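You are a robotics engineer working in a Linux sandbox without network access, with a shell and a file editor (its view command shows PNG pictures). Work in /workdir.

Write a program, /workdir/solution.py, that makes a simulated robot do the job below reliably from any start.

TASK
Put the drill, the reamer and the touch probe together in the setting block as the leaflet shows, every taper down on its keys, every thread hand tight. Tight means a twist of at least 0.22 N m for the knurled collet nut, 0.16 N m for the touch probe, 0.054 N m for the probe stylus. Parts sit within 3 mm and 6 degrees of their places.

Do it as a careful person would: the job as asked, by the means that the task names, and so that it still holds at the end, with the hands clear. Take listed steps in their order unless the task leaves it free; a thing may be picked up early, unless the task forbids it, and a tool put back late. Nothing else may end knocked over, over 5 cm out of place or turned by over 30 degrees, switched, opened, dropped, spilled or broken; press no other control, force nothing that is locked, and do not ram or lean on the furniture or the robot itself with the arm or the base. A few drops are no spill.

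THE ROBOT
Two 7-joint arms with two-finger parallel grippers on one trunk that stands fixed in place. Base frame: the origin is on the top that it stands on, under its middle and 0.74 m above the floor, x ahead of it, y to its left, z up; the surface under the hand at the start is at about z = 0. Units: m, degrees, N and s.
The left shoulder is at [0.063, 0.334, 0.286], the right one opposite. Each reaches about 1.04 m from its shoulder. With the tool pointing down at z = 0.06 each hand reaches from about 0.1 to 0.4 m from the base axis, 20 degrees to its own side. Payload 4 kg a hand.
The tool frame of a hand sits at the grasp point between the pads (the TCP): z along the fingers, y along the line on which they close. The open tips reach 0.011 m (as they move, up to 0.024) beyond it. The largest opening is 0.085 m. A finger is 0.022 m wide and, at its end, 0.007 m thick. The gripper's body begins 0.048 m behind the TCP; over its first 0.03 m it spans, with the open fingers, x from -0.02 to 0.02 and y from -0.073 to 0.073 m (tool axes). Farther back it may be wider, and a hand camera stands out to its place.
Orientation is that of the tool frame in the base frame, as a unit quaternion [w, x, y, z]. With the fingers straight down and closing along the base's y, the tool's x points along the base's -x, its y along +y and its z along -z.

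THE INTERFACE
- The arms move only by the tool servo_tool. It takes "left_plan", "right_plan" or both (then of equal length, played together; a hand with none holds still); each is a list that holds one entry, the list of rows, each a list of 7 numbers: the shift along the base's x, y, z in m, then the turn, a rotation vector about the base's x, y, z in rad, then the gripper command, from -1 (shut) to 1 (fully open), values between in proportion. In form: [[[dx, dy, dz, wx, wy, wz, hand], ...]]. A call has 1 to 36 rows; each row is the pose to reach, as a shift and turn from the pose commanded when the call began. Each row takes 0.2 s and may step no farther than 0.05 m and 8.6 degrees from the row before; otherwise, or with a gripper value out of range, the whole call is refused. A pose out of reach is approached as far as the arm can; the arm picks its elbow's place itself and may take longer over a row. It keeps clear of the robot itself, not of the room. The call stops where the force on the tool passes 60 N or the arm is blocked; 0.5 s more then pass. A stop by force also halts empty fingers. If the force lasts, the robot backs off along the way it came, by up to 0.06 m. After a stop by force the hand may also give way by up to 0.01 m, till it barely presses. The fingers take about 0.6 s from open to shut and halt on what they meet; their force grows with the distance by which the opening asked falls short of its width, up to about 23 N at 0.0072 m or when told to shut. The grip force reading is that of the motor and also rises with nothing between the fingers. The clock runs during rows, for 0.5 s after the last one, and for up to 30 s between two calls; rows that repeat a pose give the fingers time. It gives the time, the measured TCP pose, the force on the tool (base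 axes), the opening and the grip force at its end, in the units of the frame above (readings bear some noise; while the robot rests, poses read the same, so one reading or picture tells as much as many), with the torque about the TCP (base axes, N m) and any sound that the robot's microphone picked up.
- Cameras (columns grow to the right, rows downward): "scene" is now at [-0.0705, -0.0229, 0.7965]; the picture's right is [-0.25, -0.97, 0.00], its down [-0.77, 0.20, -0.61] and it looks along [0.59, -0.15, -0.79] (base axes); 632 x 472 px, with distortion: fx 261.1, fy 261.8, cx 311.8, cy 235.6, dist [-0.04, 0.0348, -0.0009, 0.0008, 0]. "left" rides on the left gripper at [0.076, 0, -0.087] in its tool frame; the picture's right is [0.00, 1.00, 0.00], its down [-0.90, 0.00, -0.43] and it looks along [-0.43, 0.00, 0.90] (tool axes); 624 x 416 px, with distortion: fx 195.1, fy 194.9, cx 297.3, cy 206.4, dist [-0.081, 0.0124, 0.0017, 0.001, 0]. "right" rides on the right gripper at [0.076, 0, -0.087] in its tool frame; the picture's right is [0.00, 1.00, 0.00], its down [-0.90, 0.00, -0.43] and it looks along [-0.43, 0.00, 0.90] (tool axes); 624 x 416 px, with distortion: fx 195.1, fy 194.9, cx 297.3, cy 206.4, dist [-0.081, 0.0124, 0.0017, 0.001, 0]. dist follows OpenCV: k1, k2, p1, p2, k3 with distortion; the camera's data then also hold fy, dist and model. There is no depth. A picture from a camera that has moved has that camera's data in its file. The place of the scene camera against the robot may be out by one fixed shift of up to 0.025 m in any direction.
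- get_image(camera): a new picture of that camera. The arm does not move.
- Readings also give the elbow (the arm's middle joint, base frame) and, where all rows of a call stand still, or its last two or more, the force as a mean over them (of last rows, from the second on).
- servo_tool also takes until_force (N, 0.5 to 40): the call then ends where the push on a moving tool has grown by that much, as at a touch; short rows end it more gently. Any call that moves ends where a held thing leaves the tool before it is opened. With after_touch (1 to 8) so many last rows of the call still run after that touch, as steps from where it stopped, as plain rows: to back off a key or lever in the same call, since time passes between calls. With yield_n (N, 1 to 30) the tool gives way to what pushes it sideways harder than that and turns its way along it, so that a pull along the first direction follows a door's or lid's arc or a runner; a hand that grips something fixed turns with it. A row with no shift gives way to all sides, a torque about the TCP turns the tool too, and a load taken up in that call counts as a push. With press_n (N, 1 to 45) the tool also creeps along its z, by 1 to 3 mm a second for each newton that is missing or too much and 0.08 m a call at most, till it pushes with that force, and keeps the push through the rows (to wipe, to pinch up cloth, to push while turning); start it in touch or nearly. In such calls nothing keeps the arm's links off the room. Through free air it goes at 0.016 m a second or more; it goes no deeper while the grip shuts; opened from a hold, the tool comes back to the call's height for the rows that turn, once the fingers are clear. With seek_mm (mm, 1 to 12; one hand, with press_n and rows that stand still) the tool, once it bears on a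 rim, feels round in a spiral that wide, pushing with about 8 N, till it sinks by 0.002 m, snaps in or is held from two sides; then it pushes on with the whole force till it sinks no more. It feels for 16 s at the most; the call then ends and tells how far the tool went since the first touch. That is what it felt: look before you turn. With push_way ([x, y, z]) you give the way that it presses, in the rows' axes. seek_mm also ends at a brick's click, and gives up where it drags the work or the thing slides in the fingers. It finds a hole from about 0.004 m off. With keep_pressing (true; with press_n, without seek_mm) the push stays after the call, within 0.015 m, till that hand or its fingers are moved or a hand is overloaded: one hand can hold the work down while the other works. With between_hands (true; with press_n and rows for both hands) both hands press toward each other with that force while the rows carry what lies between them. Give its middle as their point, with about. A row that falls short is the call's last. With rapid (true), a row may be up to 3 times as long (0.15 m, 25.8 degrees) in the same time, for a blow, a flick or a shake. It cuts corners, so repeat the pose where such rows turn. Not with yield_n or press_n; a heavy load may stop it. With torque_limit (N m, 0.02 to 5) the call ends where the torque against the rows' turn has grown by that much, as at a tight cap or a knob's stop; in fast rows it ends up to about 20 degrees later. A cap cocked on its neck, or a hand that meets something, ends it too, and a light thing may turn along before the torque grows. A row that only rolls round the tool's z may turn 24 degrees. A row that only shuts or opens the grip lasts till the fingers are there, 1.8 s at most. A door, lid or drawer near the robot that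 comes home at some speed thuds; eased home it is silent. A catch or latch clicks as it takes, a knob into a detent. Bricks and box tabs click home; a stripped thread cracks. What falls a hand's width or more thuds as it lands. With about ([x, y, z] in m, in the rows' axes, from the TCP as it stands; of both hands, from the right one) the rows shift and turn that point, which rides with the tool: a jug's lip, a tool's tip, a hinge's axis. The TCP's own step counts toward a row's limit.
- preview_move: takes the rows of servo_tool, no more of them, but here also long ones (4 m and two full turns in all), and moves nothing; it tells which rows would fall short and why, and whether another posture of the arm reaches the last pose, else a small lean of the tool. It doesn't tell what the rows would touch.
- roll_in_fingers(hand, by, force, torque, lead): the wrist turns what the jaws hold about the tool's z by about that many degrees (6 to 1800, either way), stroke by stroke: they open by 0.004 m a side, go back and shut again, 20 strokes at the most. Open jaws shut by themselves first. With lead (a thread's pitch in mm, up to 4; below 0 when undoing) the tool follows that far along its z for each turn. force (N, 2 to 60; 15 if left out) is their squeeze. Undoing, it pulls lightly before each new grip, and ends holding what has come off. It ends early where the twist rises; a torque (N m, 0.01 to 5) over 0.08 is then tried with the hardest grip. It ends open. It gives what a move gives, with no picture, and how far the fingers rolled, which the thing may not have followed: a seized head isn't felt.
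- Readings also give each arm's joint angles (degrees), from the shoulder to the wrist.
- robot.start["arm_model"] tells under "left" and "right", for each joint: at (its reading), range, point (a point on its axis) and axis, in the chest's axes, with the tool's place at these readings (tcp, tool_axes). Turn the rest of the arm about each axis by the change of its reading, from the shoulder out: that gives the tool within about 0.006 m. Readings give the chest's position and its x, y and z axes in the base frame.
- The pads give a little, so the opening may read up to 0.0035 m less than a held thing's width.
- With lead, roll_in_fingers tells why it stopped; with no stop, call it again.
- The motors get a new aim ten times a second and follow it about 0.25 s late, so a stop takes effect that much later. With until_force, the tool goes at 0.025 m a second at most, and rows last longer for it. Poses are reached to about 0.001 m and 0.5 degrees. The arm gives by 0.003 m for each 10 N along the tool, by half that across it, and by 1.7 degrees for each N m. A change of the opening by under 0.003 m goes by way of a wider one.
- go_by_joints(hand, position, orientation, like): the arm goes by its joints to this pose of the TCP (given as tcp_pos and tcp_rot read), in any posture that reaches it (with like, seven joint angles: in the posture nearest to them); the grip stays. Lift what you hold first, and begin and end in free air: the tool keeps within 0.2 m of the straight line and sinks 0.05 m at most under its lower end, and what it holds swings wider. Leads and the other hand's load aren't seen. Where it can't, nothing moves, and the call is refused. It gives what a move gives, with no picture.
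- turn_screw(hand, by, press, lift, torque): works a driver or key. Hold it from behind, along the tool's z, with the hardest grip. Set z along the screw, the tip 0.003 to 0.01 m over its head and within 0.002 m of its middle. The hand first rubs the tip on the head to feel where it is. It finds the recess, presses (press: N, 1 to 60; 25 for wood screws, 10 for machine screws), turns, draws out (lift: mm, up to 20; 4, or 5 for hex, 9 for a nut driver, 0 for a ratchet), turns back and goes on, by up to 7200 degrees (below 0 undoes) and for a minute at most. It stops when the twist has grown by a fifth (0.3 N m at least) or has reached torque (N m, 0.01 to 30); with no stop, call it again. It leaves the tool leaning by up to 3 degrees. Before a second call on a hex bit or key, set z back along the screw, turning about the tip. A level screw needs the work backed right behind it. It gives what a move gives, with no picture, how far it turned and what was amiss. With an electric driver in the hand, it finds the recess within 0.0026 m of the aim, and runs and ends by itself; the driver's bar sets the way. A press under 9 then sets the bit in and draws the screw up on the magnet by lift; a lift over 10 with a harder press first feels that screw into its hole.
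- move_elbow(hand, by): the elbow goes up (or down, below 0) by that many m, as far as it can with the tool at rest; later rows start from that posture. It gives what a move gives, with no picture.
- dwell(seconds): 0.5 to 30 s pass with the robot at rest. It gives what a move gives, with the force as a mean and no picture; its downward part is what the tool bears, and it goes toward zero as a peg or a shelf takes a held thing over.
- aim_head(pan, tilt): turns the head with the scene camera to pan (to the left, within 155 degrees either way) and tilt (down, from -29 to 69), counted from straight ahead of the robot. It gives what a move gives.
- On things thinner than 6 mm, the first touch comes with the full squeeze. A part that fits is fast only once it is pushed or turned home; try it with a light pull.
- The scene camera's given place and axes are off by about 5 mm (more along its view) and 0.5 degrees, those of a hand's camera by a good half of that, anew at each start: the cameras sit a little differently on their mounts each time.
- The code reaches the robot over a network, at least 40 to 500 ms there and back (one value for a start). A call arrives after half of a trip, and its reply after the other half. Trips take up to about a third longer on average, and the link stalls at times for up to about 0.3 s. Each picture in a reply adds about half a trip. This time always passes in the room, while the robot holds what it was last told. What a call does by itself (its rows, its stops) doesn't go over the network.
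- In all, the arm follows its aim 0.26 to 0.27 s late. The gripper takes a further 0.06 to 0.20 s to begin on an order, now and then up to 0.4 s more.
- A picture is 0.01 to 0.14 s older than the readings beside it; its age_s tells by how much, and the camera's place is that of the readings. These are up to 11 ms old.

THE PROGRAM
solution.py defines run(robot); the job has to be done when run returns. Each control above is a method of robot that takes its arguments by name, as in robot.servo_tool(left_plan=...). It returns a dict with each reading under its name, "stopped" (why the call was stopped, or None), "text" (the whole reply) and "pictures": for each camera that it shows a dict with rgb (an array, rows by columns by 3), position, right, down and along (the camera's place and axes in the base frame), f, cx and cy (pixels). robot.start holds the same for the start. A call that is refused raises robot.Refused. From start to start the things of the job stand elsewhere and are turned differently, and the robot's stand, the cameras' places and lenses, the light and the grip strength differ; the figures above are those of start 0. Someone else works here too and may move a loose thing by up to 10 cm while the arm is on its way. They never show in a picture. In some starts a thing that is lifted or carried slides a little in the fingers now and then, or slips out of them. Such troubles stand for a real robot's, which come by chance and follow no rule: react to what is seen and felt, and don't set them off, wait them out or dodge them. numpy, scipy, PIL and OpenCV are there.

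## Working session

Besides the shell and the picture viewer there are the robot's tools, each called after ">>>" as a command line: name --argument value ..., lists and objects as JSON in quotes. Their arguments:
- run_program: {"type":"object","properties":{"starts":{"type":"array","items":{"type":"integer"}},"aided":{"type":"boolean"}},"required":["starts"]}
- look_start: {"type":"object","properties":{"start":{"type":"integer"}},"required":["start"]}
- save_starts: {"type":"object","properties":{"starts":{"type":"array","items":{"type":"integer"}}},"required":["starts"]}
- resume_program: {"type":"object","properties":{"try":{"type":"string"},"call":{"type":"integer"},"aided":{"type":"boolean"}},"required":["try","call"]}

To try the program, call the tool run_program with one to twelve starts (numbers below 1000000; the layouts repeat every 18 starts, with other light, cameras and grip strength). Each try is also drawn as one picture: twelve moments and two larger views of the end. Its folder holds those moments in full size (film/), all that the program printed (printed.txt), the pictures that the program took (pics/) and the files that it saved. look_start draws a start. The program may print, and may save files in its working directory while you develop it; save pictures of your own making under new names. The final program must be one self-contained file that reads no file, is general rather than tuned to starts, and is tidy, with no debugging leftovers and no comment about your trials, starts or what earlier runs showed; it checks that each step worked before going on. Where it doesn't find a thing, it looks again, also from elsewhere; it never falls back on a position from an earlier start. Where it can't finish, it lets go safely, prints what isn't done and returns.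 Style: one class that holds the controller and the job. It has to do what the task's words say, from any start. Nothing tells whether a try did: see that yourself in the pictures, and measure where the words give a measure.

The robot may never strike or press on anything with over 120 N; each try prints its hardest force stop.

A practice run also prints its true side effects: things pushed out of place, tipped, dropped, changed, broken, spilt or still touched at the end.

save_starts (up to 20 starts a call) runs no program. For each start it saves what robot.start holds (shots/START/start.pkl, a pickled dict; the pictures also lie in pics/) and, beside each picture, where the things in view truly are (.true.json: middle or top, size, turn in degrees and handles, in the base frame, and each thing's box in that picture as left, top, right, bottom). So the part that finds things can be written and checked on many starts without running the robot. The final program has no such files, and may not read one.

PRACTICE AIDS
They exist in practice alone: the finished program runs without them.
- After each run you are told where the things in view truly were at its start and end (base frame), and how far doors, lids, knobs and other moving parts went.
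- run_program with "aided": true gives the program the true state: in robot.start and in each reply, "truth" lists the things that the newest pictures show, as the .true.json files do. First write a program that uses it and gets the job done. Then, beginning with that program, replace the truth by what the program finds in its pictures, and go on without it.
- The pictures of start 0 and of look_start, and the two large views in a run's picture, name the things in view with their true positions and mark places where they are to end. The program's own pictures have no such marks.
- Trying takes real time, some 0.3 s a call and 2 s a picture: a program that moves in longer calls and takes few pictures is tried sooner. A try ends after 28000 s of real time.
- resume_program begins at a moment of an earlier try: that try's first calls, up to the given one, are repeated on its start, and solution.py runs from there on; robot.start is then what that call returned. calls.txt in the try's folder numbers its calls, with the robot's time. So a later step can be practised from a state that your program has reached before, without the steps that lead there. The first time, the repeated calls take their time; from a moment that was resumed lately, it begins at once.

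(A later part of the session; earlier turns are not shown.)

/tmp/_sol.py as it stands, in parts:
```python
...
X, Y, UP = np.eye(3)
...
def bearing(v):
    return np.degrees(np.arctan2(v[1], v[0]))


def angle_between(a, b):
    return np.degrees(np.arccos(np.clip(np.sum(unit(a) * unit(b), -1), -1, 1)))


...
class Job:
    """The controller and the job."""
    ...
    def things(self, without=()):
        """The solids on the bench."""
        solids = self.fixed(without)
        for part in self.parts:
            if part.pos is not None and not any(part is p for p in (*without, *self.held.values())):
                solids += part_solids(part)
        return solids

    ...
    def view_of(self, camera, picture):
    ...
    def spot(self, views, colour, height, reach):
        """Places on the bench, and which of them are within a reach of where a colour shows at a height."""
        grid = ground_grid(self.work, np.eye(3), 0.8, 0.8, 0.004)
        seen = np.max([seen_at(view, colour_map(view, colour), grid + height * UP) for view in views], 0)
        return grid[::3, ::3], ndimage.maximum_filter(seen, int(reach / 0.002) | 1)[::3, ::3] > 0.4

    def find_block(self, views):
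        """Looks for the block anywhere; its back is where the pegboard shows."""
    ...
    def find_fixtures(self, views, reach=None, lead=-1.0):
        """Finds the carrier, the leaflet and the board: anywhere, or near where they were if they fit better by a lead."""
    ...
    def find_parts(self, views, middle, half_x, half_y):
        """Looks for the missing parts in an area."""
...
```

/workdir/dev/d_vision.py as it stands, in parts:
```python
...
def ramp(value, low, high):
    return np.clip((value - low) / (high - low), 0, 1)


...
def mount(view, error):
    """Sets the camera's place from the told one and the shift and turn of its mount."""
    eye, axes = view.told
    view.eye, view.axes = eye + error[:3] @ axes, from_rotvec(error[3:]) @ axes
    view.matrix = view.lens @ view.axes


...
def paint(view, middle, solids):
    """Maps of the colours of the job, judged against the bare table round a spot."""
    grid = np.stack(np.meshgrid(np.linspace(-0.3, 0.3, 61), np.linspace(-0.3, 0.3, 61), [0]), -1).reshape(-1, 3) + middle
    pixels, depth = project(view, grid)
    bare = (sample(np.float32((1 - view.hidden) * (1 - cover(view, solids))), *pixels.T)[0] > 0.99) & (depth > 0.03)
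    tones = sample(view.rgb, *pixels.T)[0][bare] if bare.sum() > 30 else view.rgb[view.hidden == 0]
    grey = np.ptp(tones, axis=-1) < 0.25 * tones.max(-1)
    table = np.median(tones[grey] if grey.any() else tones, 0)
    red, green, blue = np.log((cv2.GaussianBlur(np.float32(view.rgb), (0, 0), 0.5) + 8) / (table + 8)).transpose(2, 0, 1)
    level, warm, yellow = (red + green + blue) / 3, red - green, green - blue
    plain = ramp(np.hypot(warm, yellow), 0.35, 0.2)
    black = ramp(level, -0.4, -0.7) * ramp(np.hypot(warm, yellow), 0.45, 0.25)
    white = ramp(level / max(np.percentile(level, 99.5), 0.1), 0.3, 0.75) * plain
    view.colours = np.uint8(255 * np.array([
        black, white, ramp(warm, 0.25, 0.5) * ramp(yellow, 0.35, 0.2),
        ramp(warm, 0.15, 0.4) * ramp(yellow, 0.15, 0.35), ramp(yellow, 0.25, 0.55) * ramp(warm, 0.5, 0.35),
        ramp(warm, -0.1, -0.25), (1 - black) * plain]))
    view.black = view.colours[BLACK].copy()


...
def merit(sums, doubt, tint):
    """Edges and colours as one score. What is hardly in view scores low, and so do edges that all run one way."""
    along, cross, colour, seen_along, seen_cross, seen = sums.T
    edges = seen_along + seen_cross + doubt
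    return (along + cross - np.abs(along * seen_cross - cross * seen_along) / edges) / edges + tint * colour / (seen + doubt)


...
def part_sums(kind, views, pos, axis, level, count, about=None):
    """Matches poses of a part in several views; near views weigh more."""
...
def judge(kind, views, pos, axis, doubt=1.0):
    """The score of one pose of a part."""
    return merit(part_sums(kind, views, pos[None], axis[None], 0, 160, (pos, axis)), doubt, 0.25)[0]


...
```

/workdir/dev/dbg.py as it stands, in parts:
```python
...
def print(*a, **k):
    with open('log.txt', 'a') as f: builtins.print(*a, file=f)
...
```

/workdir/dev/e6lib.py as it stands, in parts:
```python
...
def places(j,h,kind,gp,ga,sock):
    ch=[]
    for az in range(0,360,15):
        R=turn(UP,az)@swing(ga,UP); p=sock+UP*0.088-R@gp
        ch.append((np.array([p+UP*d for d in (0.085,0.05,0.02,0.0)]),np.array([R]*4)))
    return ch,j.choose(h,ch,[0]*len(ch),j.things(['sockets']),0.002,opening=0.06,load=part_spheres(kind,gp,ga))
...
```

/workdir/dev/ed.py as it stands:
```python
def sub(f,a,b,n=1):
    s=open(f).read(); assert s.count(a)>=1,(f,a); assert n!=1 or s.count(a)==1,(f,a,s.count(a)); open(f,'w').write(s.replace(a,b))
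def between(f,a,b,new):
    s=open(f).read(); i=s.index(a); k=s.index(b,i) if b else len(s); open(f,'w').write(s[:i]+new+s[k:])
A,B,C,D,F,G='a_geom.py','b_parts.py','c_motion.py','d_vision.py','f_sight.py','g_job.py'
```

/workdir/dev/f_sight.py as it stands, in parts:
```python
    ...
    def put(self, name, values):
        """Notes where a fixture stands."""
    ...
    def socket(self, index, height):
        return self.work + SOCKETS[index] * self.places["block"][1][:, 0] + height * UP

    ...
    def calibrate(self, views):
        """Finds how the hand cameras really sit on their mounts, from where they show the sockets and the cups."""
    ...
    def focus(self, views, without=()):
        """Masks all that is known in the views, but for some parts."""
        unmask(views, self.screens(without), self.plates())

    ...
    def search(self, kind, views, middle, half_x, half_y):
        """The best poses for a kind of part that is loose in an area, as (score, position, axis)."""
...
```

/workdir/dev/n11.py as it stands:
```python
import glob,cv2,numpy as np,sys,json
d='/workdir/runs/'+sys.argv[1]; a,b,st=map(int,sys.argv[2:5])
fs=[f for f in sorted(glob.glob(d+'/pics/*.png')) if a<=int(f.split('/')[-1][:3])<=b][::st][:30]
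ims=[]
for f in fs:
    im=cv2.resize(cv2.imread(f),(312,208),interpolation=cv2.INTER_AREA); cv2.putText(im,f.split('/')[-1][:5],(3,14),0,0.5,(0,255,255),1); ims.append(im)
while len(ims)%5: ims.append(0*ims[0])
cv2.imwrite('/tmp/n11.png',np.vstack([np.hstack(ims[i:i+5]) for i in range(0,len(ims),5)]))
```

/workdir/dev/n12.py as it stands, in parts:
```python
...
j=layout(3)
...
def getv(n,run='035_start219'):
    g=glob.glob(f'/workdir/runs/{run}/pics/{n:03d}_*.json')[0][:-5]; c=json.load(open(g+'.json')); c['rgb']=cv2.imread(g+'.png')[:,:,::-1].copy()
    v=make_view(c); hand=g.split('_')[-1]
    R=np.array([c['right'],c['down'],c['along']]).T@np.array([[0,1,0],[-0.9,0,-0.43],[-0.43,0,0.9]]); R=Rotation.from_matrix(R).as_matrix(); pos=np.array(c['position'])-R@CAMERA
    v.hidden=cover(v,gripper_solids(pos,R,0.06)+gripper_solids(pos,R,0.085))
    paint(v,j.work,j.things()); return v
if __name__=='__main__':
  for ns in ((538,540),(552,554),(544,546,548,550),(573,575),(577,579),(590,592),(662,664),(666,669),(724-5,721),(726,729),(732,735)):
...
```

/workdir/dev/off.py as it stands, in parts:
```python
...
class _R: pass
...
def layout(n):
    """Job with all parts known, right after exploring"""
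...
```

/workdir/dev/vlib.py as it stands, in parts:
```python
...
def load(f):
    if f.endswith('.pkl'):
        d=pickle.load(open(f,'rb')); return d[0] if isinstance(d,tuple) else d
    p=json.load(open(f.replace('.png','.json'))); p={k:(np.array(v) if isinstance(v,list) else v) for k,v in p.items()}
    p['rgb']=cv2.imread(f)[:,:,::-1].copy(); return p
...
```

View /tmp/n11.png

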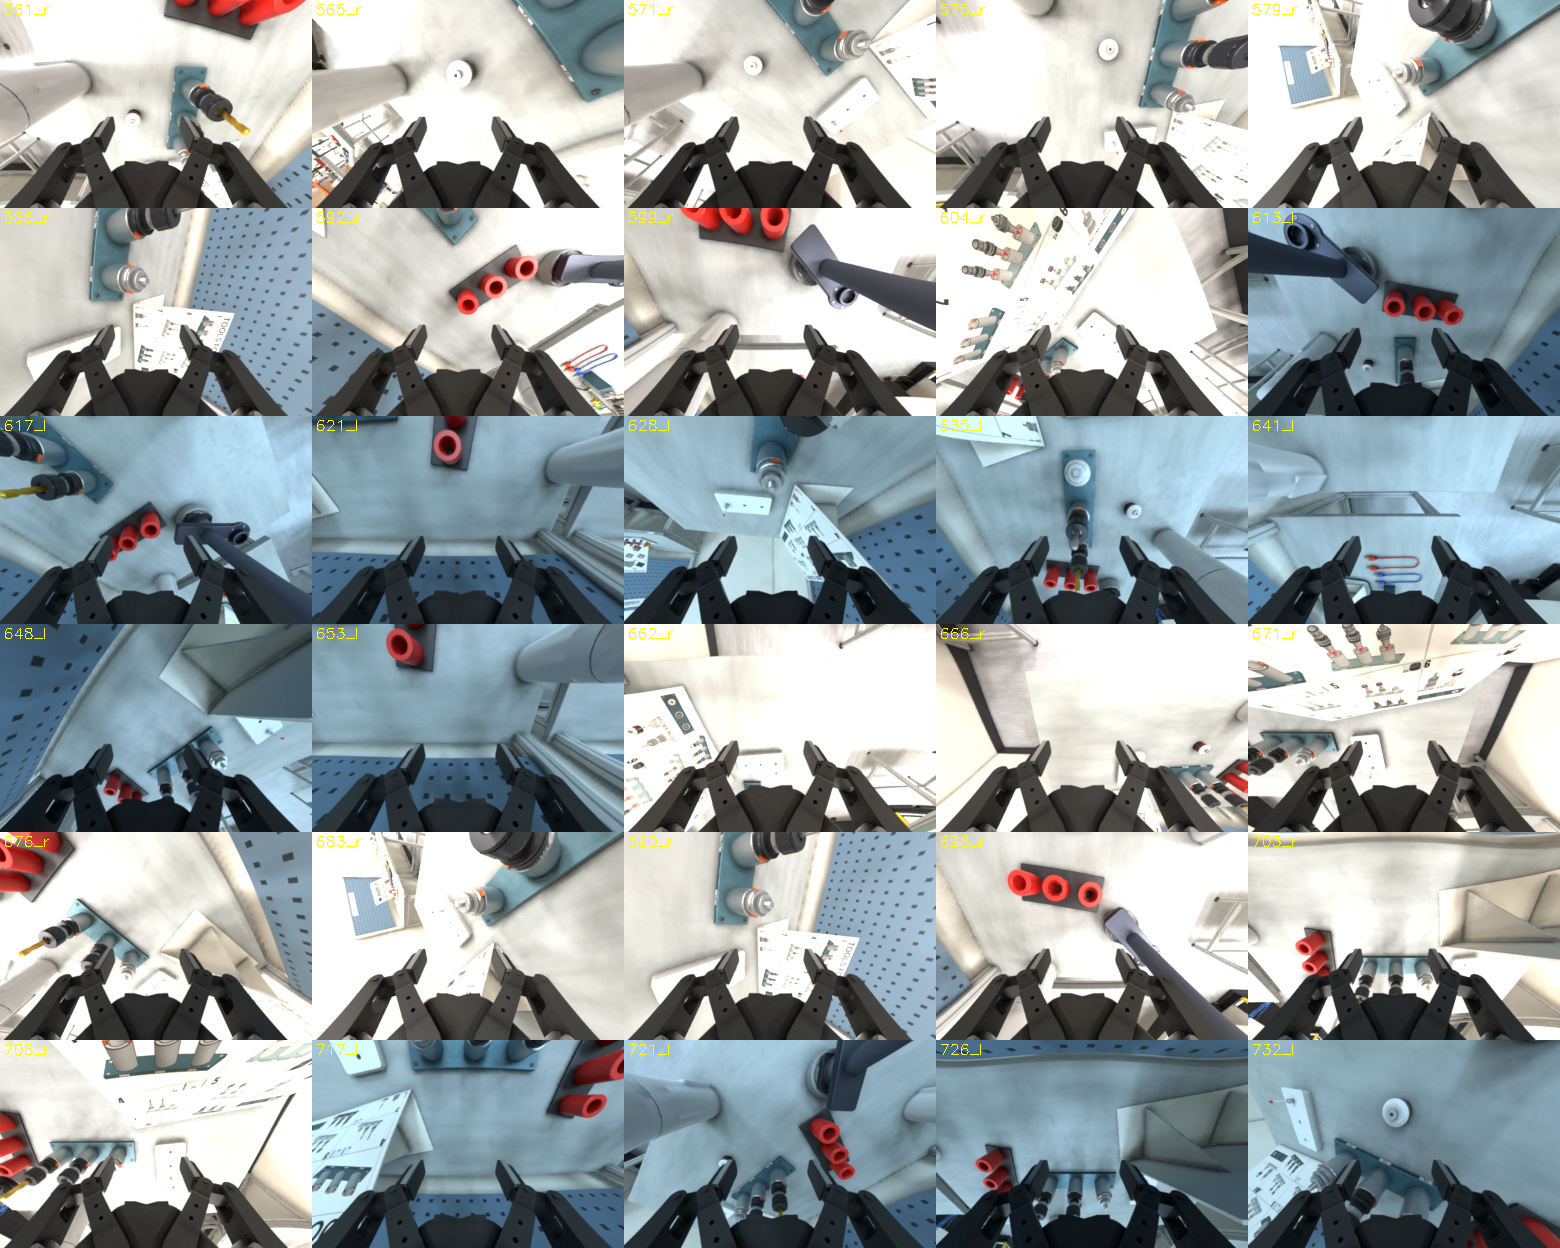

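```bash
cd /workdir/dev; python n11.py 035_start219 205 355 1; cat > n13.py <<'E'
from n12 import *
import n12
def calibrated():
    f='/tmp/219.cal'
    if not os.path.exists(f):
        for p in j.parts: p.pos=None
        vs=[]
        for n in (15,18,21,23,26,30,34,36,45,48,50,53,55,58):
            v=getv(n); v.camera='left' if n<40 else 'right'; vs.append(v)
        j.calibrate(vs); pickle.dump((j.mounts,j.places),open(f,'wb'))
    j.mounts,places=pickle.load(open(f,'rb'))
    for k,(p,R) in places.items(): j.put(k,np.array([p[0],p[1],np.radians(bearing(R[:,0]))]))
    for p,s in zip(j.parts[:3],(0,1,2)): p.socket=s; p.pos=j.socket(s,0.078); p.axis=UP
def gv(n):
    v=getv(n); mount(v,j.mounts[glob.glob(f'/workdir/runs/035_start219/pics/{n:03d}_*.json')[0][:-5].split('_')[-1]]); paint(v,j.work,j.things()); return v
calibrated()
if __name__=='__main__':
  for ns in ((538,540),(552,554),(544,546,548,550),(565,567),(732,735)):
    vs=[gv(n) for n in ns]; j.focus(vs)
    r=j.search('probe',vs,np.array([0.261,-0.3,0]),0.04,0.04)
    s,pos,ax=r[0]
    S=part_sums('probe',vs,pos[None],ax[None],0,160,(pos,ax))
    print(ns,round(s,3),pos.round(3),ax.round(2),'sums',S[0].round(2),'edge',merit(S,1,0).round(3),[round(float(judge('probe',[v],pos,ax,0.01)),2) for v in vs])
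E
timeout 250 python n13.py; grep -n "WHITE" d_vision.py f_sight.py
```

```text
calibration 28 0.36971217181166516 [ 0.9111  0.0029  6.072  -0.3302  1.3549 -0.9572  3.1856  2.5149 -2.8391 -2.5142 -0.3613 -0.9284]
calibration 26 0.20496500714015012 [ 0.6198  0.1531  5.9616 -1.0245 -0.2465 -2.6373  2.5715  2.7417 -3.7471 -2.3515 -3.1427 -1.0468]
(538, 540) 0.204 [ 0.262 -0.299  0.   ] [0. 0. 1.] sums [ 0.12  1.48 -1.66  0.36  4.45  4.81] edge [0.276] [0.3, 0.18]
(552, 554) 0.284 [ 0.261 -0.299  0.   ] [0. 0. 1.] sums [ 0.11  1.7  -0.53  0.36  4.46  4.82] edge [0.306] [0.19, 0.49]
(544, 546, 548, 550) 0.368 [ 0.262 -0.299  0.   ] [0. 0. 1.] sums [0.03 1.22 2.02 0.21 3.43 3.72] edge [0.261] [0.66, 0.52, 0.1, 0.55]
(565, 567) 0.122 [ 0.262 -0.299  0.   ] [0. 0. 1.] sums [ 0.09  1.29 -2.68  0.32  4.49  4.81] edge [0.237] [0.14, 0.16]
(732, 735) 0.467 [ 0.262 -0.299  0.   ] [0. 0. 1.] sums [0.05 2.73 0.57 0.17 5.01 5.17] edge [0.444] [0.53, 0.59]
d_vision.py:233:        [((0, 0, 0.022), (0.052, 0.094, 0), (4, 8, 1), WHITE, 1)] + surround(0.068, 0.108, (6, 10), WHITE)),
d_vision.py:237:        [(on_leaflet(0, s), (0.21, 0, 0), (10, 1, 1), WHITE, 1) for s in np.linspace(-0.135, 0.135, 7)]
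d_vision.py:238:        + [(on_leaflet(x, s), (0, 0, 0), (1, 1, 1), WHITE, -1) for x in (-0.235, 0.235) for s in np.linspace(-0.13, 0.13, 7)]
d_vision.py:239:        + [((0, -0.115, 0), (0.21, 0, 0), (12, 1, 1), WHITE, -1)]),
```

View /tmp/n11.png

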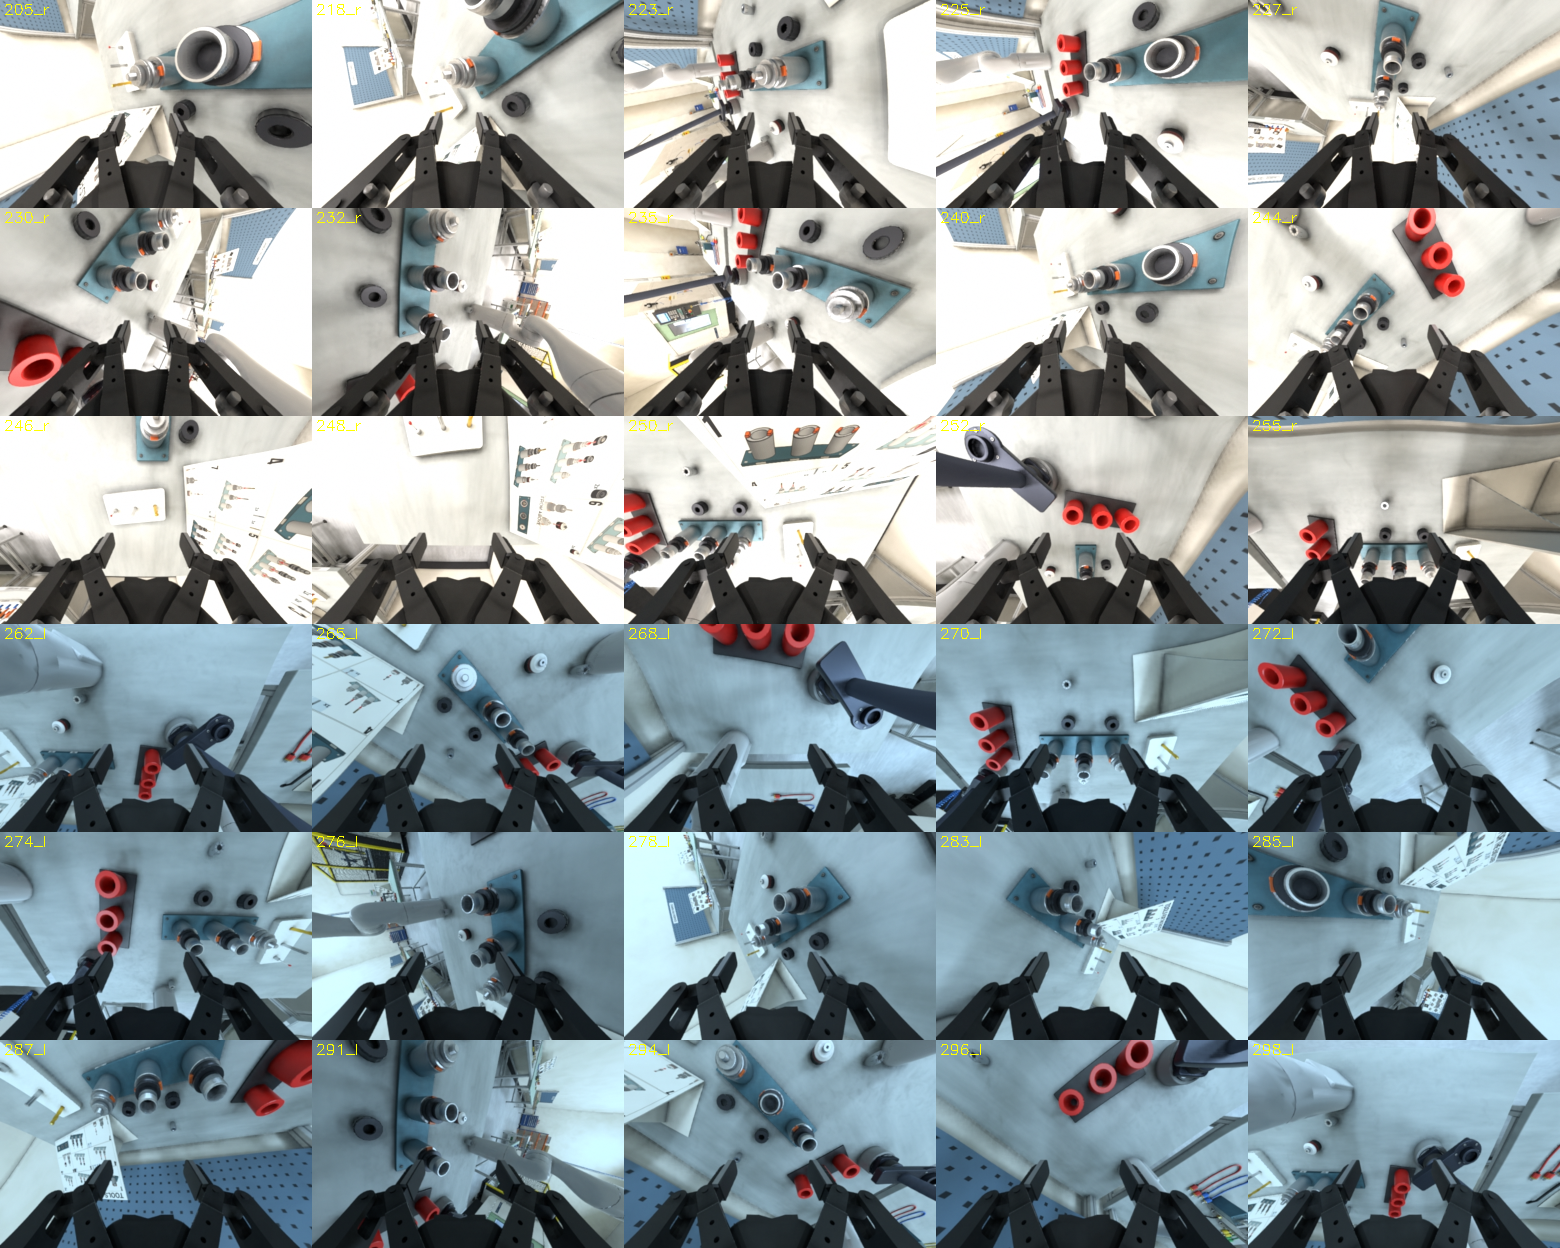

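```bash
cd /workdir/dev; cat > e24.py <<'E'
from ed import *
sub(D,"""    red, green, blue = np.log((cv2.GaussianBlur(np.float32(view.rgb), (0, 0), 0.5) + 8) / (table + 8)).transpose(2, 0, 1)
""","""    soft = cv2.GaussianBlur(np.float32(view.rgb), (0, 0), 0.5)
    red, green, blue = np.log((soft + 8) / (table + 8)).transpose(2, 0, 1)
""")
sub(D,"""    white = ramp(level / max(np.percentile(level, 99.5), 0.1), 0.3, 0.75) * plain
""","""    glare = ramp(soft.min(-1), 225, 250)
    white = np.maximum(ramp(level / max(np.percentile(level, 99.5), 0.1), 0.3, 0.75) * plain, 0.55 * glare)
""")
sub(D,'''"""Maps of the colours of the job, judged against the bare table round a spot."""''','''"""Maps of the colours of the job, judged against the bare table round a spot; what is overexposed may be white."""''')
E
python e24.py; timeout 250 python n13.py; sed -n '222,262p' d_vision.py
```

```text
(538, 540) 0.318 [ 0.262 -0.299  0.   ] [0. 0. 1.] sums [0.12 1.48 0.98 0.36 4.45 4.81] edge [0.276] [0.39, 0.38]
(552, 554) 0.365 [ 0.261 -0.299  0.   ] [0. 0. 1.] sums [0.11 1.7  1.38 0.36 4.46 4.82] edge [0.306] [0.39, 0.49]
(544, 546, 548, 550) 0.404 [ 0.262 -0.299  0.   ] [0. 0. 1.] sums [0.03 1.22 2.72 0.21 3.43 3.72] edge [0.261] [0.66, 0.52, 0.28, 0.55]
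(565, 567) 0.282 [ 0.262 -0.299  0.   ] [0. 0. 1.] sums [0.08 1.3  1.01 0.32 4.49 4.81] edge [0.238] [0.33, 0.35]
(732, 735) 0.467 [ 0.262 -0.299  0.   ] [0. 0. 1.] sums [0.05 2.73 0.57 0.17 5.01 5.17] edge [0.444] [0.53, 0.59]
PATTERNS = {
    "block": flat_pattern(
        rectangle(0.15, 0.04, 0.012, (14, 4)) + [line for x in SOCKETS for line in circle(x, 0, 0.078, 0.017, 12)],
        [((x, 0, 0.012), (0.012, 0.045, 0), (2, 4, 1), TEAL, 1) for x in (-0.138, -0.05, 0.05, 0.138)]
        + [((x + s * 0.022, 0, 0.084), (0, 0.006, 0), (1, 3, 1), ORANGE, 1) for x in SOCKETS for s in (-1, 1)]
        + surround(0.165, 0.055, (10, 3), TEAL)),
    "carrier": flat_pattern(
        rectangle(0.05, 0.115, 0.008, (6, 12)),
        [((0.021 * np.cos(a), y + 0.021 * np.sin(a), 0.074), (0, 0, 0), (1, 1, 1), RED, 1)
         for y in CUPS for a in np.arange(12) * 0.524]
        + [((0, 0, 0.008), (0.08, 0.115, 0), (2, 8, 1), BLACK, 1)] + surround(0.062, 0.128, (3, 6), BLACK)),
    "board": flat_pattern(
        rectangle(0.05, 0.09, 0.022, (8, 16)),
        [((0, 0, 0.022), (0.052, 0.094, 0), (4, 8, 1), WHITE, 1)] + surround(0.068, 0.108, (6, 10), WHITE)),
    "leaflet": flat_pattern(
        [(on_leaflet(*a), on_leaflet(*b), 16) for a, b in (((-0.21, -0.151), (0.21, -0.151)), ((0.21, -0.151), (0.21, 0.151)),
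                                                        ((0.21, 0.151), (-0.21, 0.151)), ((-0.21, 0.151), (-0.21, -0.151)))],
        [(on_leaflet(0, s), (0.21, 0, 0), (10, 1, 1), WHITE, 1) for s in np.linspace(-0.135, 0.135, 7)]
        + [(on_leaflet(x, s), (0, 0, 0), (1, 1, 1), WHITE, -1) for x in (-0.235, 0.235) for s in np.linspace(-0.13, 0.13, 7)]
        + [((0, -0.115, 0), (0.21, 0, 0), (12, 1, 1), WHITE, -1)]),
}


def match(view, pattern, pos, frames, level):
    """For many poses: how well lengthwise edges, cross edges and colours agree, then how much of each is in view."""
    turned = np.float32(view.matrix @ frames).transpose(1, 0, 2)
    origin = np.float32((pos - view.eye) @ view.matrix.T).T[..., None]
    u, v, w = turned @ np.float32(np.concatenate([pattern.points, pattern.spots]).T) + origin
    w = np.maximum(w, np.float32(0.005))
    u, v, n = u / w, v / w, len(pattern.points)
    found = (sample(view.maps[level], u, v, MAP_ZERO) - np.float32(MAP_ZERO)) / MAP_ONE
    du, dv, dw = turned @ np.float32(pattern.tangents.T)
    du, dv = du - u[:, :n] * dw, dv - v[:, :n] * dw
    edge = (found[:, :n, 0] * (dv * dv - du * du) - found[:, :n, 1] * 2 * du * dv) / (du * du + dv * dv + 1e-6)
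    seen = found[:, n:, 2]
    colour = sample(view.colours.reshape(-1, view.size[0]), u[:, n:], v[:, n:] + pattern.colours * view.size[1])
    colour = colour * (pattern.gains / 255) + pattern.bases
    return np.c_[edge @ pattern.groups, (colour * seen).mean(-1), found[:, :n, 2] @ pattern.groups, seen.mean(-1)]


def match_round(view, kind, pos, axis, level, count, about=None):
```

>>> save_starts --starts '[900,901,902,903,904,905,906,907,908,909,910,911,912,913,914,915,916,917,918,919]'

```text
shots/900: start.pkl, pics/000_scene.true.json, pics/000_right.true.json, pics/000_left.true.json
shots/901: start.pkl, pics/000_scene.true.json, pics/000_right.true.json, pics/000_left.true.json
shots/902: start.pkl, pics/000_scene.true.json, pics/000_right.true.json, pics/000_left.true.json
shots/903: start.pkl, pics/000_scene.true.json, pics/000_right.true.json, pics/000_left.true.json
shots/904: start.pkl, pics/000_scene.true.json, pics/000_right.true.json, pics/000_left.true.json
shots/905: start.pkl, pics/000_scene.true.json, pics/000_right.true.json, pics/000_left.true.json
shots/906: start.pkl, pics/000_scene.true.json, pics/000_right.true.json, pics/000_left.true.json
shots/907: start.pkl, pics/000_scene.true.json, pics/000_right.true.json, pics/000_left.true.json
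shots/908: start.pkl, pics/000_scene.true.json, pics/000_right.true.json, pics/000_left.true.json
shots/909: start.pkl, pics/000_scene.true.json, pics/000_right.true.json, pics/000_left.true.json
shots/910: start.pkl, pics/000_scene.true.json, pics/000_right.true.json, pics/000_left.true.json
shots/911: start.pkl, pics/000_scene.true.json, pics/000_right.true.json, pics/000_left.true.json
shots/912: start.pkl, pics/000_scene.true.json, pics/000_right.true.json, pics/000_left.true.json
shots/913: start.pkl, pics/000_scene.true.json, pics/000_right.true.json, pics/000_left.true.json
shots/914: start.pkl, pics/000_scene.true.json, pics/000_right.true.json, pics/000_left.true.json
shots/915: start.pkl, pics/000_scene.true.json, pics/000_right.true.json, pics/000_left.true.json
shots/916: start.pkl, pics/000_scene.true.json, pics/000_right.true.json, pics/000_left.true.json
shots/917: start.pkl, pics/000_scene.true.json, pics/000_right.true.json, pics/000_left.true.json
shots/918: start.pkl, pics/000_scene.true.json, pics/000_right.true.json, pics/000_left.true.json
shots/919: start.pkl, pics/000_scene.true.json, pics/000_right.true.json, pics/000_left.true.json
```

```bash
cd /workdir/dev; cat > n14.py <<'E'
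from off import *
for n in range(900,920):
    st=pickle.load(open(f'/workdir/shots/{n}/start.pkl','rb')); r=_R(); r.start=st; j=Job(r)
    import io,contextlib; buf=io.StringIO()
    with contextlib.redirect_stdout(buf):
        vs=[j.view_of(c,st['pictures'][c]) for c in ('scene','left','right')]; ok=j.find_block(vs)
    ref=layout(n%18).places['block']
    print(n,ok,buf.getvalue().split()[-1][:4],ok and ((j.places['block'][0]-ref[0])*1000).round(),ok and round(angle_between(j.places['block'][1][:,0],ref[1][:,0])),[int(np.median(v.rgb[:200])) for v in vs],flush=True)
E
cat > n15.py <<'E'
from n13 import *
for p in j.parts: p.pos=None; p.socket=None
for name,ns in (('both',(15,18,21,23,26,30,34,36,45,48,50,53,55,58)),('right only',(45,48,50,53,55,58))):
    for p in j.parts: p.pos=None
    keep=dict(j.places); vs=[gv(n) for n in ns]
    print(name); j.find_fixtures(vs); j.places.update(keep)
    for k,(p,R) in keep.items(): j.put(k,np.array([p[0],p[1],np.radians(bearing(R[:,0]))]))
    j.focus(vs); print([(round(float(s),2),p.round(3).tolist(),round(float(a[2]),1)) for s,p,a in j.search('probe',vs,j.work,0.55,0.33)[:8]])
    j.find_parts(vs,j.work,0.55,0.33)
E
(timeout 280 python n14.py > /tmp/n14.txt 2>&1 & sleep 2; timeout 280 python n15.py | grep -v hole; wait); cat /tmp/n14.txt
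```

```text
both
carrier [ 0.1997  0.0518 -0.9573] 0.7357495478585362
leaflet [ 0.7846 -0.2798 -0.5861] 0.5227832777557374
board [ 0.5443 -0.4233 -0.681 ] 0.5093268941923159
[(0.25, [0.423, -0.097, 0.035], -0.7), (0.25, [0.423, -0.097, 0.035], -0.7), (0.24, [0.405, -0.094, 0.035], -0.7), (0.24, [0.404, -0.094, 0.035], -0.7), (0.24, [0.402, -0.09, 0.035], -0.7), (0.23, [0.404, -0.086, 0.035], -0.7), (0.21, [0.262, -0.299, 0.0], 1.0), (0.21, [0.261, -0.299, 0.0], 1.0)]
   found chuck 0.26 err [1.7, 1.0, 0.0] tilt 90/90
   found chuck 0.22 err [0.4, 0.4, -0.1] tilt 89/89
   found nut 0.61 err [0.5, 0.4, -0.5] tilt 0/0
   found nut 0.57 err [0.2, 0.3, -0.5] tilt 0/0
   found probe 0.25 err [0.6, 1.1, 0.0] tilt 0/0
   found shank 0.14 err [0.5, 0.7, 0.5] tilt 75/74
   found collet 0.22 err [-0.2, 0.4, 0.0] tilt 0/0
right only
carrier [ 0.2055  0.046  -0.9912] 0.4693593993204127
leaflet [ 0.7841 -0.28   -0.5863] 0.4452917588882672
board [-0.0306 -0.2163 -1.6967] 0.19348774213083622
[(0.25, [0.405, -0.095, 0.035], -0.7), (0.25, [0.405, -0.094, 0.035], -0.7), (0.25, [0.403, -0.09, 0.035], -0.7), (0.24, [0.403, -0.09, 0.035], -0.7), (0.2, [0.491, -0.192, 0.035], -0.7), (0.2, [0.414, -0.095, 0.035], -0.7), (0.2, [0.414, -0.095, 0.035], -0.7), (0.2, [0.491, -0.193, 0.035], -0.7)]
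   found chuck 0.25 err [1.9, 1.2, 0.3] tilt 90/90
   found nut 0.55 err [0.0, 0.4, -0.5] tilt 0/0
   found nut 0.53 err [0.4, 0.4, -0.5] tilt 0/0
   found collet 0.14 err [-0.3, 0.4, 0.0] tilt 0/0
Traceback (most recent call last):
  File "/workdir/dev/n14.py", line 3, in <module>
    st=pickle.load(open(f'/workdir/shots/{n}/start.pkl','rb')); r=_R(); r.start=st; j=Job(r)
                                                                  ^^
NameError: name '_R' is not defined
```

```bash
cd /workdir/dev; sed -i 's/^from off import \*/from off import *\nfrom off import _R/' n14.py; sed 's/range(900,920)/range(900,910)/' n14.py > n14a.py; sed 's/range(900,920)/range(910,920)/' n14.py > n14b.py; (timeout 200 python n14a.py > /tmp/a.txt 2>&1 & sleep 2; timeout 200 python n14b.py > /tmp/b.txt 2>&1; wait); cat /tmp/a.txt /tmp/b.txt
```

```text
900 True 0.46 [ 1. -4.  0.] 0 [126, 154, 162]
901 True 0.57 [ -5. -16.   0.] 2 [119, 134, 139]
902 True 0.58 [-0.  3.  0.] 1 [123, 127, 153]
903 True 0.59 [-1. -0.  0.] 0 [156, 172, 186]
904 True 0.50 [-2.  0.  0.] 0 [106, 144, 122]
905 True 0.60 [ 1. -2.  0.] 0 [137, 157, 153]
906 True 0.57 [ 1. -1.  0.] 0 [136, 153, 163]
907 True 0.59 [-3. -1.  0.] 0 [157, 186, 159]
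908 True 0.56 [ 1. -1.  0.] 0 [155, 168, 167]
909 True 0.45 [-0. -2.  0.] 1 [135, 156, 142]
910 True 0.63 [-0. -1.  0.] 0 [110, 165, 127]
911 True 0.57 [-5.  7.  0.] 0 [158, 164, 160]
912 True 0.57 [ 5. -6.  0.] 0 [129, 190, 165]
913 True 0.51 [-1.  1.  0.] 0 [103, 137, 142]
914 True 0.59 [-3. -3.  0.] 0 [127, 135, 144]
915 True 0.51 [-4. -1.  0.] 0 [132, 151, 169]
916 True 0.65 [-4. -2.  0.] 0 [123, 137, 169]
917 True 0.57 [-6. -4.  0.] 0 [155, 167, 159]
918 True 0.45 [-5. -0.  0.] 1 [146, 159, 170]
919 True 0.63 [ 3. -2.  0.] 0 [108, 132, 136]
```

```bash
cd /workdir/dev; ./final.sh; python /tmp/unused.py; mkdir -p bak5; cp a_geom.py b_parts.py c_motion.py d_vision.py f_sight.py g_job.py ../solution.py bak5/; diff bak4/solution.py ../solution.py; md5sum ../solution.py
```

```text
unused top ['run']
undefined set()
attrs never read []
max line 130 lines 2072 []
['            print(f"Not done ({trouble}): {\', \'.join(left)}.")', '            print("All parts are seated and the threads are tight.")', '            print(f"The hands are not clear ({stuck}).")']
512c512
<     """Maps of the colours of the job, judged against the bare table round a spot."""
---
>     """Maps of the colours of the job, judged against the bare table round a spot; what is overexposed may be white."""
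519c519,520
<     red, green, blue = np.log((cv2.GaussianBlur(np.float32(view.rgb), (0, 0), 0.5) + 8) / (table + 8)).transpose(2, 0, 1)
---
>     soft = cv2.GaussianBlur(np.float32(view.rgb), (0, 0), 0.5)
>     red, green, blue = np.log((soft + 8) / (table + 8)).transpose(2, 0, 1)
523c524,525
<     white = ramp(level / max(np.percentile(level, 99.5), 0.1), 0.3, 0.75) * plain
---
>     glare = ramp(soft.min(-1), 225, 250)
>     white = np.maximum(ramp(level / max(np.percentile(level, 99.5), 0.1), 0.3, 0.75) * plain, 0.55 * glare)
1b191dcff4587e8dd3e6e1957c18d2ad  ../solution.py
```

>>> run_program --starts '[229,232,233,236,237,238,239,240]'

```text
start 229: the program ran to its end; ended at 1329 s after 437 calls; force stops 0; side effects: none; picture: runs/037_start229/film.png
truly, at the start (base frame, m): collet chuck middle [0.131, -0.061, 0.023], turned -72.0 degrees; collet middle [0.285, -0.247, 0.017], turned -40.0 degrees; collet chuck middle [0.24, -0.002, 0.023], turned 120.0 degrees; collet middle [0.422, -0.192, 0.017], turned -93.0 degrees; twist drill middle [0.525, -0.409, 0.049], turned -43.0 degrees; reamer middle [0.484, -0.453, 0.042], turned -43.0 degrees; probe shank middle [0.255, -0.07, 0.023], turned -142.0 degrees; knurled collet nut middle [0.302, -0.362, 0.014], turned -162.0 degrees; knurled collet nut middle [0.531, -0.29, 0.014], turned 49.0 degrees; touch probe middle [0.412, -0.102, 0.021], turned -159.0 degrees; probe stylus middle [0.443, -0.497, 0.043], turned -43.0 degrees; tool board middle [0.484, -0.453, 0.011], turned -43.0 degrees; leaflet middle [0.719, -0.228, 0.133], turned -46.0 degrees; taper carrier middle [0.204, 0.066, 0.037], turned -51.0 degrees
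truly, at the end (base frame, m): collet chuck middle [0.343, -0.223, 0.073], turned -44.0 degrees; collet middle [0.343, -0.223, 0.125], turned -41.0 degrees; collet chuck middle [0.272, -0.152, 0.073], turned 133.0 degrees; collet middle [0.273, -0.152, 0.125], turned -81.0 degrees; twist drill middle [0.273, -0.152, 0.153], turned 0.0 degrees; reamer middle [0.344, -0.223, 0.146], turned 3.0 degrees; probe shank middle [0.413, -0.293, 0.068], turned 136.0 degrees; knurled collet nut middle [0.343, -0.223, 0.133], turned -156.0 degrees; knurled collet nut middle [0.272, -0.152, 0.133], turned 61.0 degrees; touch probe middle [0.413, -0.293, 0.129], turned 171.0 degrees; probe stylus middle [0.413, -0.293, 0.172], turned -13.0 degrees
All parts are seated and the threads are tight.

start 232: the program ran to its end; ended at 1699 s after 554 calls; force stops 0; side effects: none; picture: runs/037_start232/film.png
truly, at the start (base frame, m): collet chuck middle [0.134, 0.041, 0.023], turned -135.0 degrees; collet middle [0.341, -0.393, 0.017], turned 3.0 degrees; collet chuck middle [0.211, -0.287, 0.023], turned -46.0 degrees; collet middle [0.273, -0.195, 0.017], turned 153.0 degrees; twist drill middle [0.613, -0.356, 0.049], turned -45.0 degrees; reamer middle [0.57, -0.398, 0.042], turned -45.0 degrees; probe shank middle [0.405, -0.095, 0.023], turned 115.0 degrees; knurled collet nut middle [0.151, -0.236, 0.014], turned 157.0 degrees; knurled collet nut middle [0.453, -0.351, 0.014], turned -40.0 degrees; touch probe middle [0.335, -0.271, 0.021], turned 47.0 degrees; probe stylus middle [0.528, -0.44, 0.043], turned -45.0 degrees; tool board middle [0.57, -0.398, 0.011], turned -45.0 degrees; taper carrier middle [0.147, -0.029, 0.037], turned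 -41.0 degrees
truly, at the end (base frame, m): collet chuck middle [0.308, -0.117, 0.073], turned 133.0 degrees; collet chuck middle [0.378, -0.187, 0.073], turned -47.0 degrees; twist drill middle [0.308, -0.117, 0.153], turned -19.0 degrees; reamer middle [0.377, -0.187, 0.146], turned -19.0 degrees; probe shank middle [0.449, -0.258, 0.068], turned 135.0 degrees; knurled collet nut middle [0.378, -0.187, 0.133], turned 145.0 degrees; knurled collet nut middle [0.308, -0.117, 0.133], turned -10.0 degrees; touch probe middle [0.449, -0.258, 0.129], turned -99.0 degrees; probe stylus middle [0.449, -0.258, 0.172], turned -15.0 degrees
All parts are seated and the threads are tight.

start 233: the program ran to its end; ended at 1400 s after 424 calls; force stops 0; side effects: none; picture: runs/037_start233/film.png
truly, at the start (base frame, m): collet chuck middle [0.056, -0.156, 0.023], turned -42.0 degrees; collet middle [0.34, -0.334, 0.017], turned -146.0 degrees; collet chuck middle [0.42, -0.025, 0.023], turned 39.0 degrees; collet middle [0.409, -0.297, 0.017], turned -27.0 degrees; twist drill middle [0.518, -0.378, 0.049], turned -56.0 degrees; reamer middle [0.469, -0.412, 0.042], turned -56.0 degrees; probe shank middle [0.194, -0.289, 0.019], turned 133.0 degrees; knurled collet nut middle [0.495, -0.052, 0.014], turned -144.0 degrees; knurled collet nut middle [0.261, -0.198, 0.014], turned -42.0 degrees; touch probe middle [0.492, -0.58, 0.021], turned -90.0 degrees; probe stylus middle [0.419, -0.446, 0.043], turned -56.0 degrees; leaflet middle [0.708, -0.259, 0.133], turned -52.0 degrees; tool board middle [0.469, -0.412, 0.011], turned -56.0 degrees
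truly, at the end (base frame, m): collet chuck middle [0.378, -0.187, 0.073], turned -46.0 degrees; collet middle [0.378, -0.188, 0.125], turned -134.0 degrees; collet chuck middle [0.308, -0.117, 0.073], turned -44.0 degrees; collet middle [0.308, -0.117, 0.125], turned 18.0 degrees; twist drill middle [0.308, -0.117, 0.153], turned 6.0 degrees; reamer middle [0.378, -0.188, 0.146], turned -14.0 degrees; probe shank middle [0.449, -0.258, 0.068], turned -44.0 degrees; knurled collet nut middle [0.308, -0.117, 0.133], turned -168.0 degrees; knurled collet nut middle [0.378, -0.187, 0.133], turned -55.0 degrees; touch probe middle [0.449, -0.258, 0.129], turned -45.0 degrees; probe stylus middle [0.449, -0.258, 0.172], turned -25.0 degrees
All parts are seated and the threads are tight.

start 236: the program ran to its end; ended at 1625 s after 561 calls; force stops 0; side effects: none; picture: runs/037_start236/film.png
truly, at the start (base frame, m): collet chuck middle [0.286, -0.015, 0.023], turned -168.0 degrees; collet middle [0.08, -0.201, 0.017], turned -78.0 degrees; collet chuck middle [0.45, -0.078, 0.023], turned 130.0 degrees; collet middle [0.391, 0.051, 0.017], turned 112.0 degrees; twist drill middle [0.572, -0.375, 0.049], turned -43.0 degrees; reamer middle [0.53, -0.419, 0.042], turned -43.0 degrees; probe shank middle [0.381, -0.093, 0.018], turned -70.0 degrees; knurled collet nut middle [0.332, -0.274, 0.014], turned 128.0 degrees; knurled collet nut middle [0.389, -0.35, 0.014], turned 171.0 degrees; touch probe middle [0.318, -0.485, 0.021], turned -48.0 degrees; probe stylus middle [0.489, -0.463, 0.043], turned -43.0 degrees; tool board middle [0.53, -0.419, 0.011], turned -43.0 degrees; leaflet middle [0.763, -0.218, 0.133], turned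 -47.0 degrees
truly, at the end (base frame, m): collet chuck middle [0.379, -0.188, 0.073], turned 137.0 degrees; collet middle [0.379, -0.188, 0.125], turned -31.0 degrees; collet chuck middle [0.307, -0.116, 0.073], turned 135.0 degrees; collet middle [0.307, -0.116, 0.125], turned 94.0 degrees; twist drill middle [0.307, -0.116, 0.153], turned 16.0 degrees; reamer middle [0.379, -0.188, 0.146], turned 2.0 degrees; probe shank middle [0.449, -0.258, 0.068], turned 136.0 degrees; knurled collet nut middle [0.379, -0.188, 0.133], turned 77.0 degrees; knurled collet nut middle [0.307, -0.116, 0.133], turned -167.0 degrees; touch probe middle [0.449, -0.258, 0.129], turned 12.0 degrees; probe stylus middle [0.449, -0.258, 0.172], turned 3.0 degrees
All parts are seated and the threads are tight.

start 237: the program ran to its end; ended at 1555 s after 504 calls; force stops 0; side effects: none; picture: runs/037_start237/film.png
truly, at the start (base frame, m): collet chuck middle [0.069, -0.183, 0.023], turned 170.0 degrees; collet middle [0.492, -0.015, 0.017], turned 20.0 degrees; collet chuck middle [0.268, -0.255, 0.023], turned 87.0 degrees; collet middle [0.131, -0.292, 0.017], turned 32.0 degrees; twist drill middle [0.581, -0.377, 0.049], turned -39.0 degrees; reamer middle [0.544, -0.424, 0.042], turned -39.0 degrees; probe shank middle [0.294, 0.214, 0.019], turned -26.0 degrees; knurled collet nut middle [0.408, -0.09, 0.014], turned -73.0 degrees; knurled collet nut middle [0.502, -0.188, 0.014], turned -132.0 degrees; touch probe middle [0.261, -0.3, 0.021], turned -116.0 degrees; probe stylus middle [0.506, -0.471, 0.043], turned -39.0 degrees; tool board middle [0.544, -0.424, 0.011], turned -39.0 degrees
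truly, at the end (base frame, m): collet chuck middle [0.308, -0.116, 0.073], turned -44.0 degrees; collet middle [0.308, -0.117, 0.125], turned -11.0 degrees; collet chuck middle [0.378, -0.187, 0.073], turned 135.0 degrees; collet middle [0.378, -0.187, 0.125], turned 92.0 degrees; twist drill middle [0.308, -0.117, 0.153], turned 8.0 degrees; reamer middle [0.378, -0.187, 0.146], turned 7.0 degrees; probe shank middle [0.449, -0.258, 0.068], turned -47.0 degrees; knurled collet nut middle [0.308, -0.116, 0.133], turned -92.0 degrees; knurled collet nut middle [0.378, -0.187, 0.133], turned -153.0 degrees; touch probe middle [0.449, -0.258, 0.129], turned -74.0 degrees; probe stylus middle [0.449, -0.258, 0.172], turned -12.0 degrees
All parts are seated and the threads are tight.

start 238: the program ran to its end; ended at 1718 s after 528 calls; force stops 0; side effects: none; picture: runs/037_start238/film.png
truly, at the start (base frame, m): collet chuck middle [0.376, 0.449, 0.023], turned -2.0 degrees; collet middle [0.084, 0.073, 0.017], turned -156.0 degrees; collet chuck middle [0.217, 0.26, 0.023], turned -39.0 degrees; collet middle [0.184, 0.305, 0.017], turned -160.0 degrees; twist drill middle [0.334, -0.056, 0.049], turned -115.0 degrees; reamer middle [0.279, -0.031, 0.042], turned -115.0 degrees; probe shank middle [0.412, 0.638, 0.019], turned 18.0 degrees; knurled collet nut middle [0.413, 0.194, 0.014], turned 142.0 degrees; knurled collet nut middle [0.152, 0.244, 0.014], turned -30.0 degrees; touch probe middle [0.062, 0.199, 0.021], turned -52.0 degrees; probe stylus middle [0.225, -0.006, 0.043], turned -115.0 degrees; leaflet middle [0.557, -0.029, 0.133], turned -90.0 degrees; tool board middle [0.279, -0.031, 0.011], turned -115.0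 degrees; taper carrier middle [0.29, 0.553, 0.037], turned -101.0 degrees
truly, at the end (base frame, m): collet chuck middle [0.285, 0.35, 0.073], turned -90.0 degrees; collet middle [0.285, 0.35, 0.125], turned 119.0 degrees; collet chuck middle [0.285, 0.25, 0.073], turned -90.0 degrees; collet middle [0.285, 0.25, 0.125], turned -144.0 degrees; twist drill middle [0.285, 0.35, 0.153], turned -86.0 degrees; reamer middle [0.285, 0.251, 0.146], turned -87.0 degrees; probe shank middle [0.285, 0.15, 0.068], turned -89.0 degrees; knurled collet nut middle [0.285, 0.35, 0.133], turned 146.0 degrees; knurled collet nut middle [0.285, 0.25, 0.133], turned -8.0 degrees; touch probe middle [0.285, 0.15, 0.129], turned -81.0 degrees; probe stylus middle [0.285, 0.15, 0.172], turned -116.0 degrees
All parts are seated and the threads are tight.

start 239: the program ran to its end; ended at 1727 s after 555 calls; force stops 0; side effects: none; picture: runs/037_start239/film.png
truly, at the start (base frame, m): collet chuck middle [0.3, 0.01, 0.023], turned -79.0 degrees; collet middle [0.426, 0.139, 0.017], turned -26.0 degrees; collet chuck middle [0.183, -0.146, 0.023], turned -149.0 degrees; collet middle [0.242, -0.424, 0.017], turned -90.0 degrees; twist drill middle [0.56, -0.436, 0.049], turned -76.0 degrees; reamer middle [0.501, -0.45, 0.042], turned -76.0 degrees; probe shank middle [0.138, -0.199, 0.019], turned 104.0 degrees; knurled collet nut middle [0.455, -0.121, 0.014], turned 155.0 degrees; knurled collet nut middle [0.327, -0.305, 0.014], turned 59.0 degrees; touch probe middle [0.188, -0.312, 0.021], turned 21.0 degrees; probe stylus middle [0.443, -0.464, 0.043], turned -76.0 degrees; tool board middle [0.501, -0.45, 0.011], turned -76.0 degrees
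truly, at the end (base frame, m): collet chuck middle [0.308, -0.117, 0.073], turned 134.0 degrees; collet chuck middle [0.379, -0.188, 0.073], turned 137.0 degrees; collet middle [0.379, -0.188, 0.125], turned -31.0 degrees; twist drill middle [0.308, -0.117, 0.153], turned 14.0 degrees; reamer middle [0.379, -0.187, 0.146], turned -1.0 degrees; probe shank middle [0.449, -0.259, 0.068], turned -46.0 degrees; knurled collet nut middle [0.308, -0.117, 0.133], turned 159.0 degrees; knurled collet nut middle [0.379, -0.188, 0.133], turned -148.0 degrees; touch probe middle [0.449, -0.259, 0.129], turned 51.0 degrees; probe stylus middle [0.449, -0.259, 0.172], turned -48.0 degrees
All parts are seated and the threads are tight.

start 240: the program ran to its end; ended at 1287 s after 437 calls; force stops 0; side effects: none; picture: runs/037_start240/film.png
truly, at the start (base frame, m): collet chuck middle [0.421, -0.126, 0.022], turned -56.0 degrees; collet middle [0.317, -0.303, 0.017], turned -2.0 degrees; collet chuck middle [0.447, -0.052, 0.023], turned -82.0 degrees; collet middle [0.311, -0.016, 0.017], turned -16.0 degrees; twist drill middle [0.608, -0.342, 0.049], turned -31.0 degrees; reamer middle [0.576, -0.393, 0.042], turned -31.0 degrees; probe shank middle [0.351, 0.071, 0.019], turned 125.0 degrees; knurled collet nut middle [0.498, -0.217, 0.014], turned -48.0 degrees; knurled collet nut middle [0.501, -0.537, 0.014], turned -96.0 degrees; touch probe middle [0.265, -0.265, 0.021], turned -165.0 degrees; probe stylus middle [0.545, -0.444, 0.043], turned -31.0 degrees; tool board middle [0.576, -0.393, 0.011], turned -31.0 degrees; leaflet middle [0.73, -0.173, 0.133], turned -47.0 degrees; taper carrier middle [0.191, -0.002, 0.037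], turned -47.0 degrees
truly, at the end (base frame, m): collet chuck middle [0.308, -0.117, 0.073], turned 134.0 degrees; collet middle [0.378, -0.188, 0.125], turned -20.0 degrees; collet chuck middle [0.378, -0.187, 0.073], turned 133.0 degrees; collet middle [0.307, -0.117, 0.125], turned -35.0 degrees; twist drill middle [0.307, -0.117, 0.153], turned 9.0 degrees; reamer middle [0.378, -0.188, 0.146], turned -6.0 degrees; probe shank middle [0.449, -0.258, 0.068], turned 134.0 degrees; knurled collet nut middle [0.378, -0.187, 0.133], turned -45.0 degrees; knurled collet nut middle [0.308, -0.117, 0.133], turned -74.0 degrees; touch probe middle [0.449, -0.258, 0.129], turned 148.0 degrees; probe stylus middle [0.449, -0.258, 0.172], turned -19.0 degrees
All parts are seated and the threads are tight.
```

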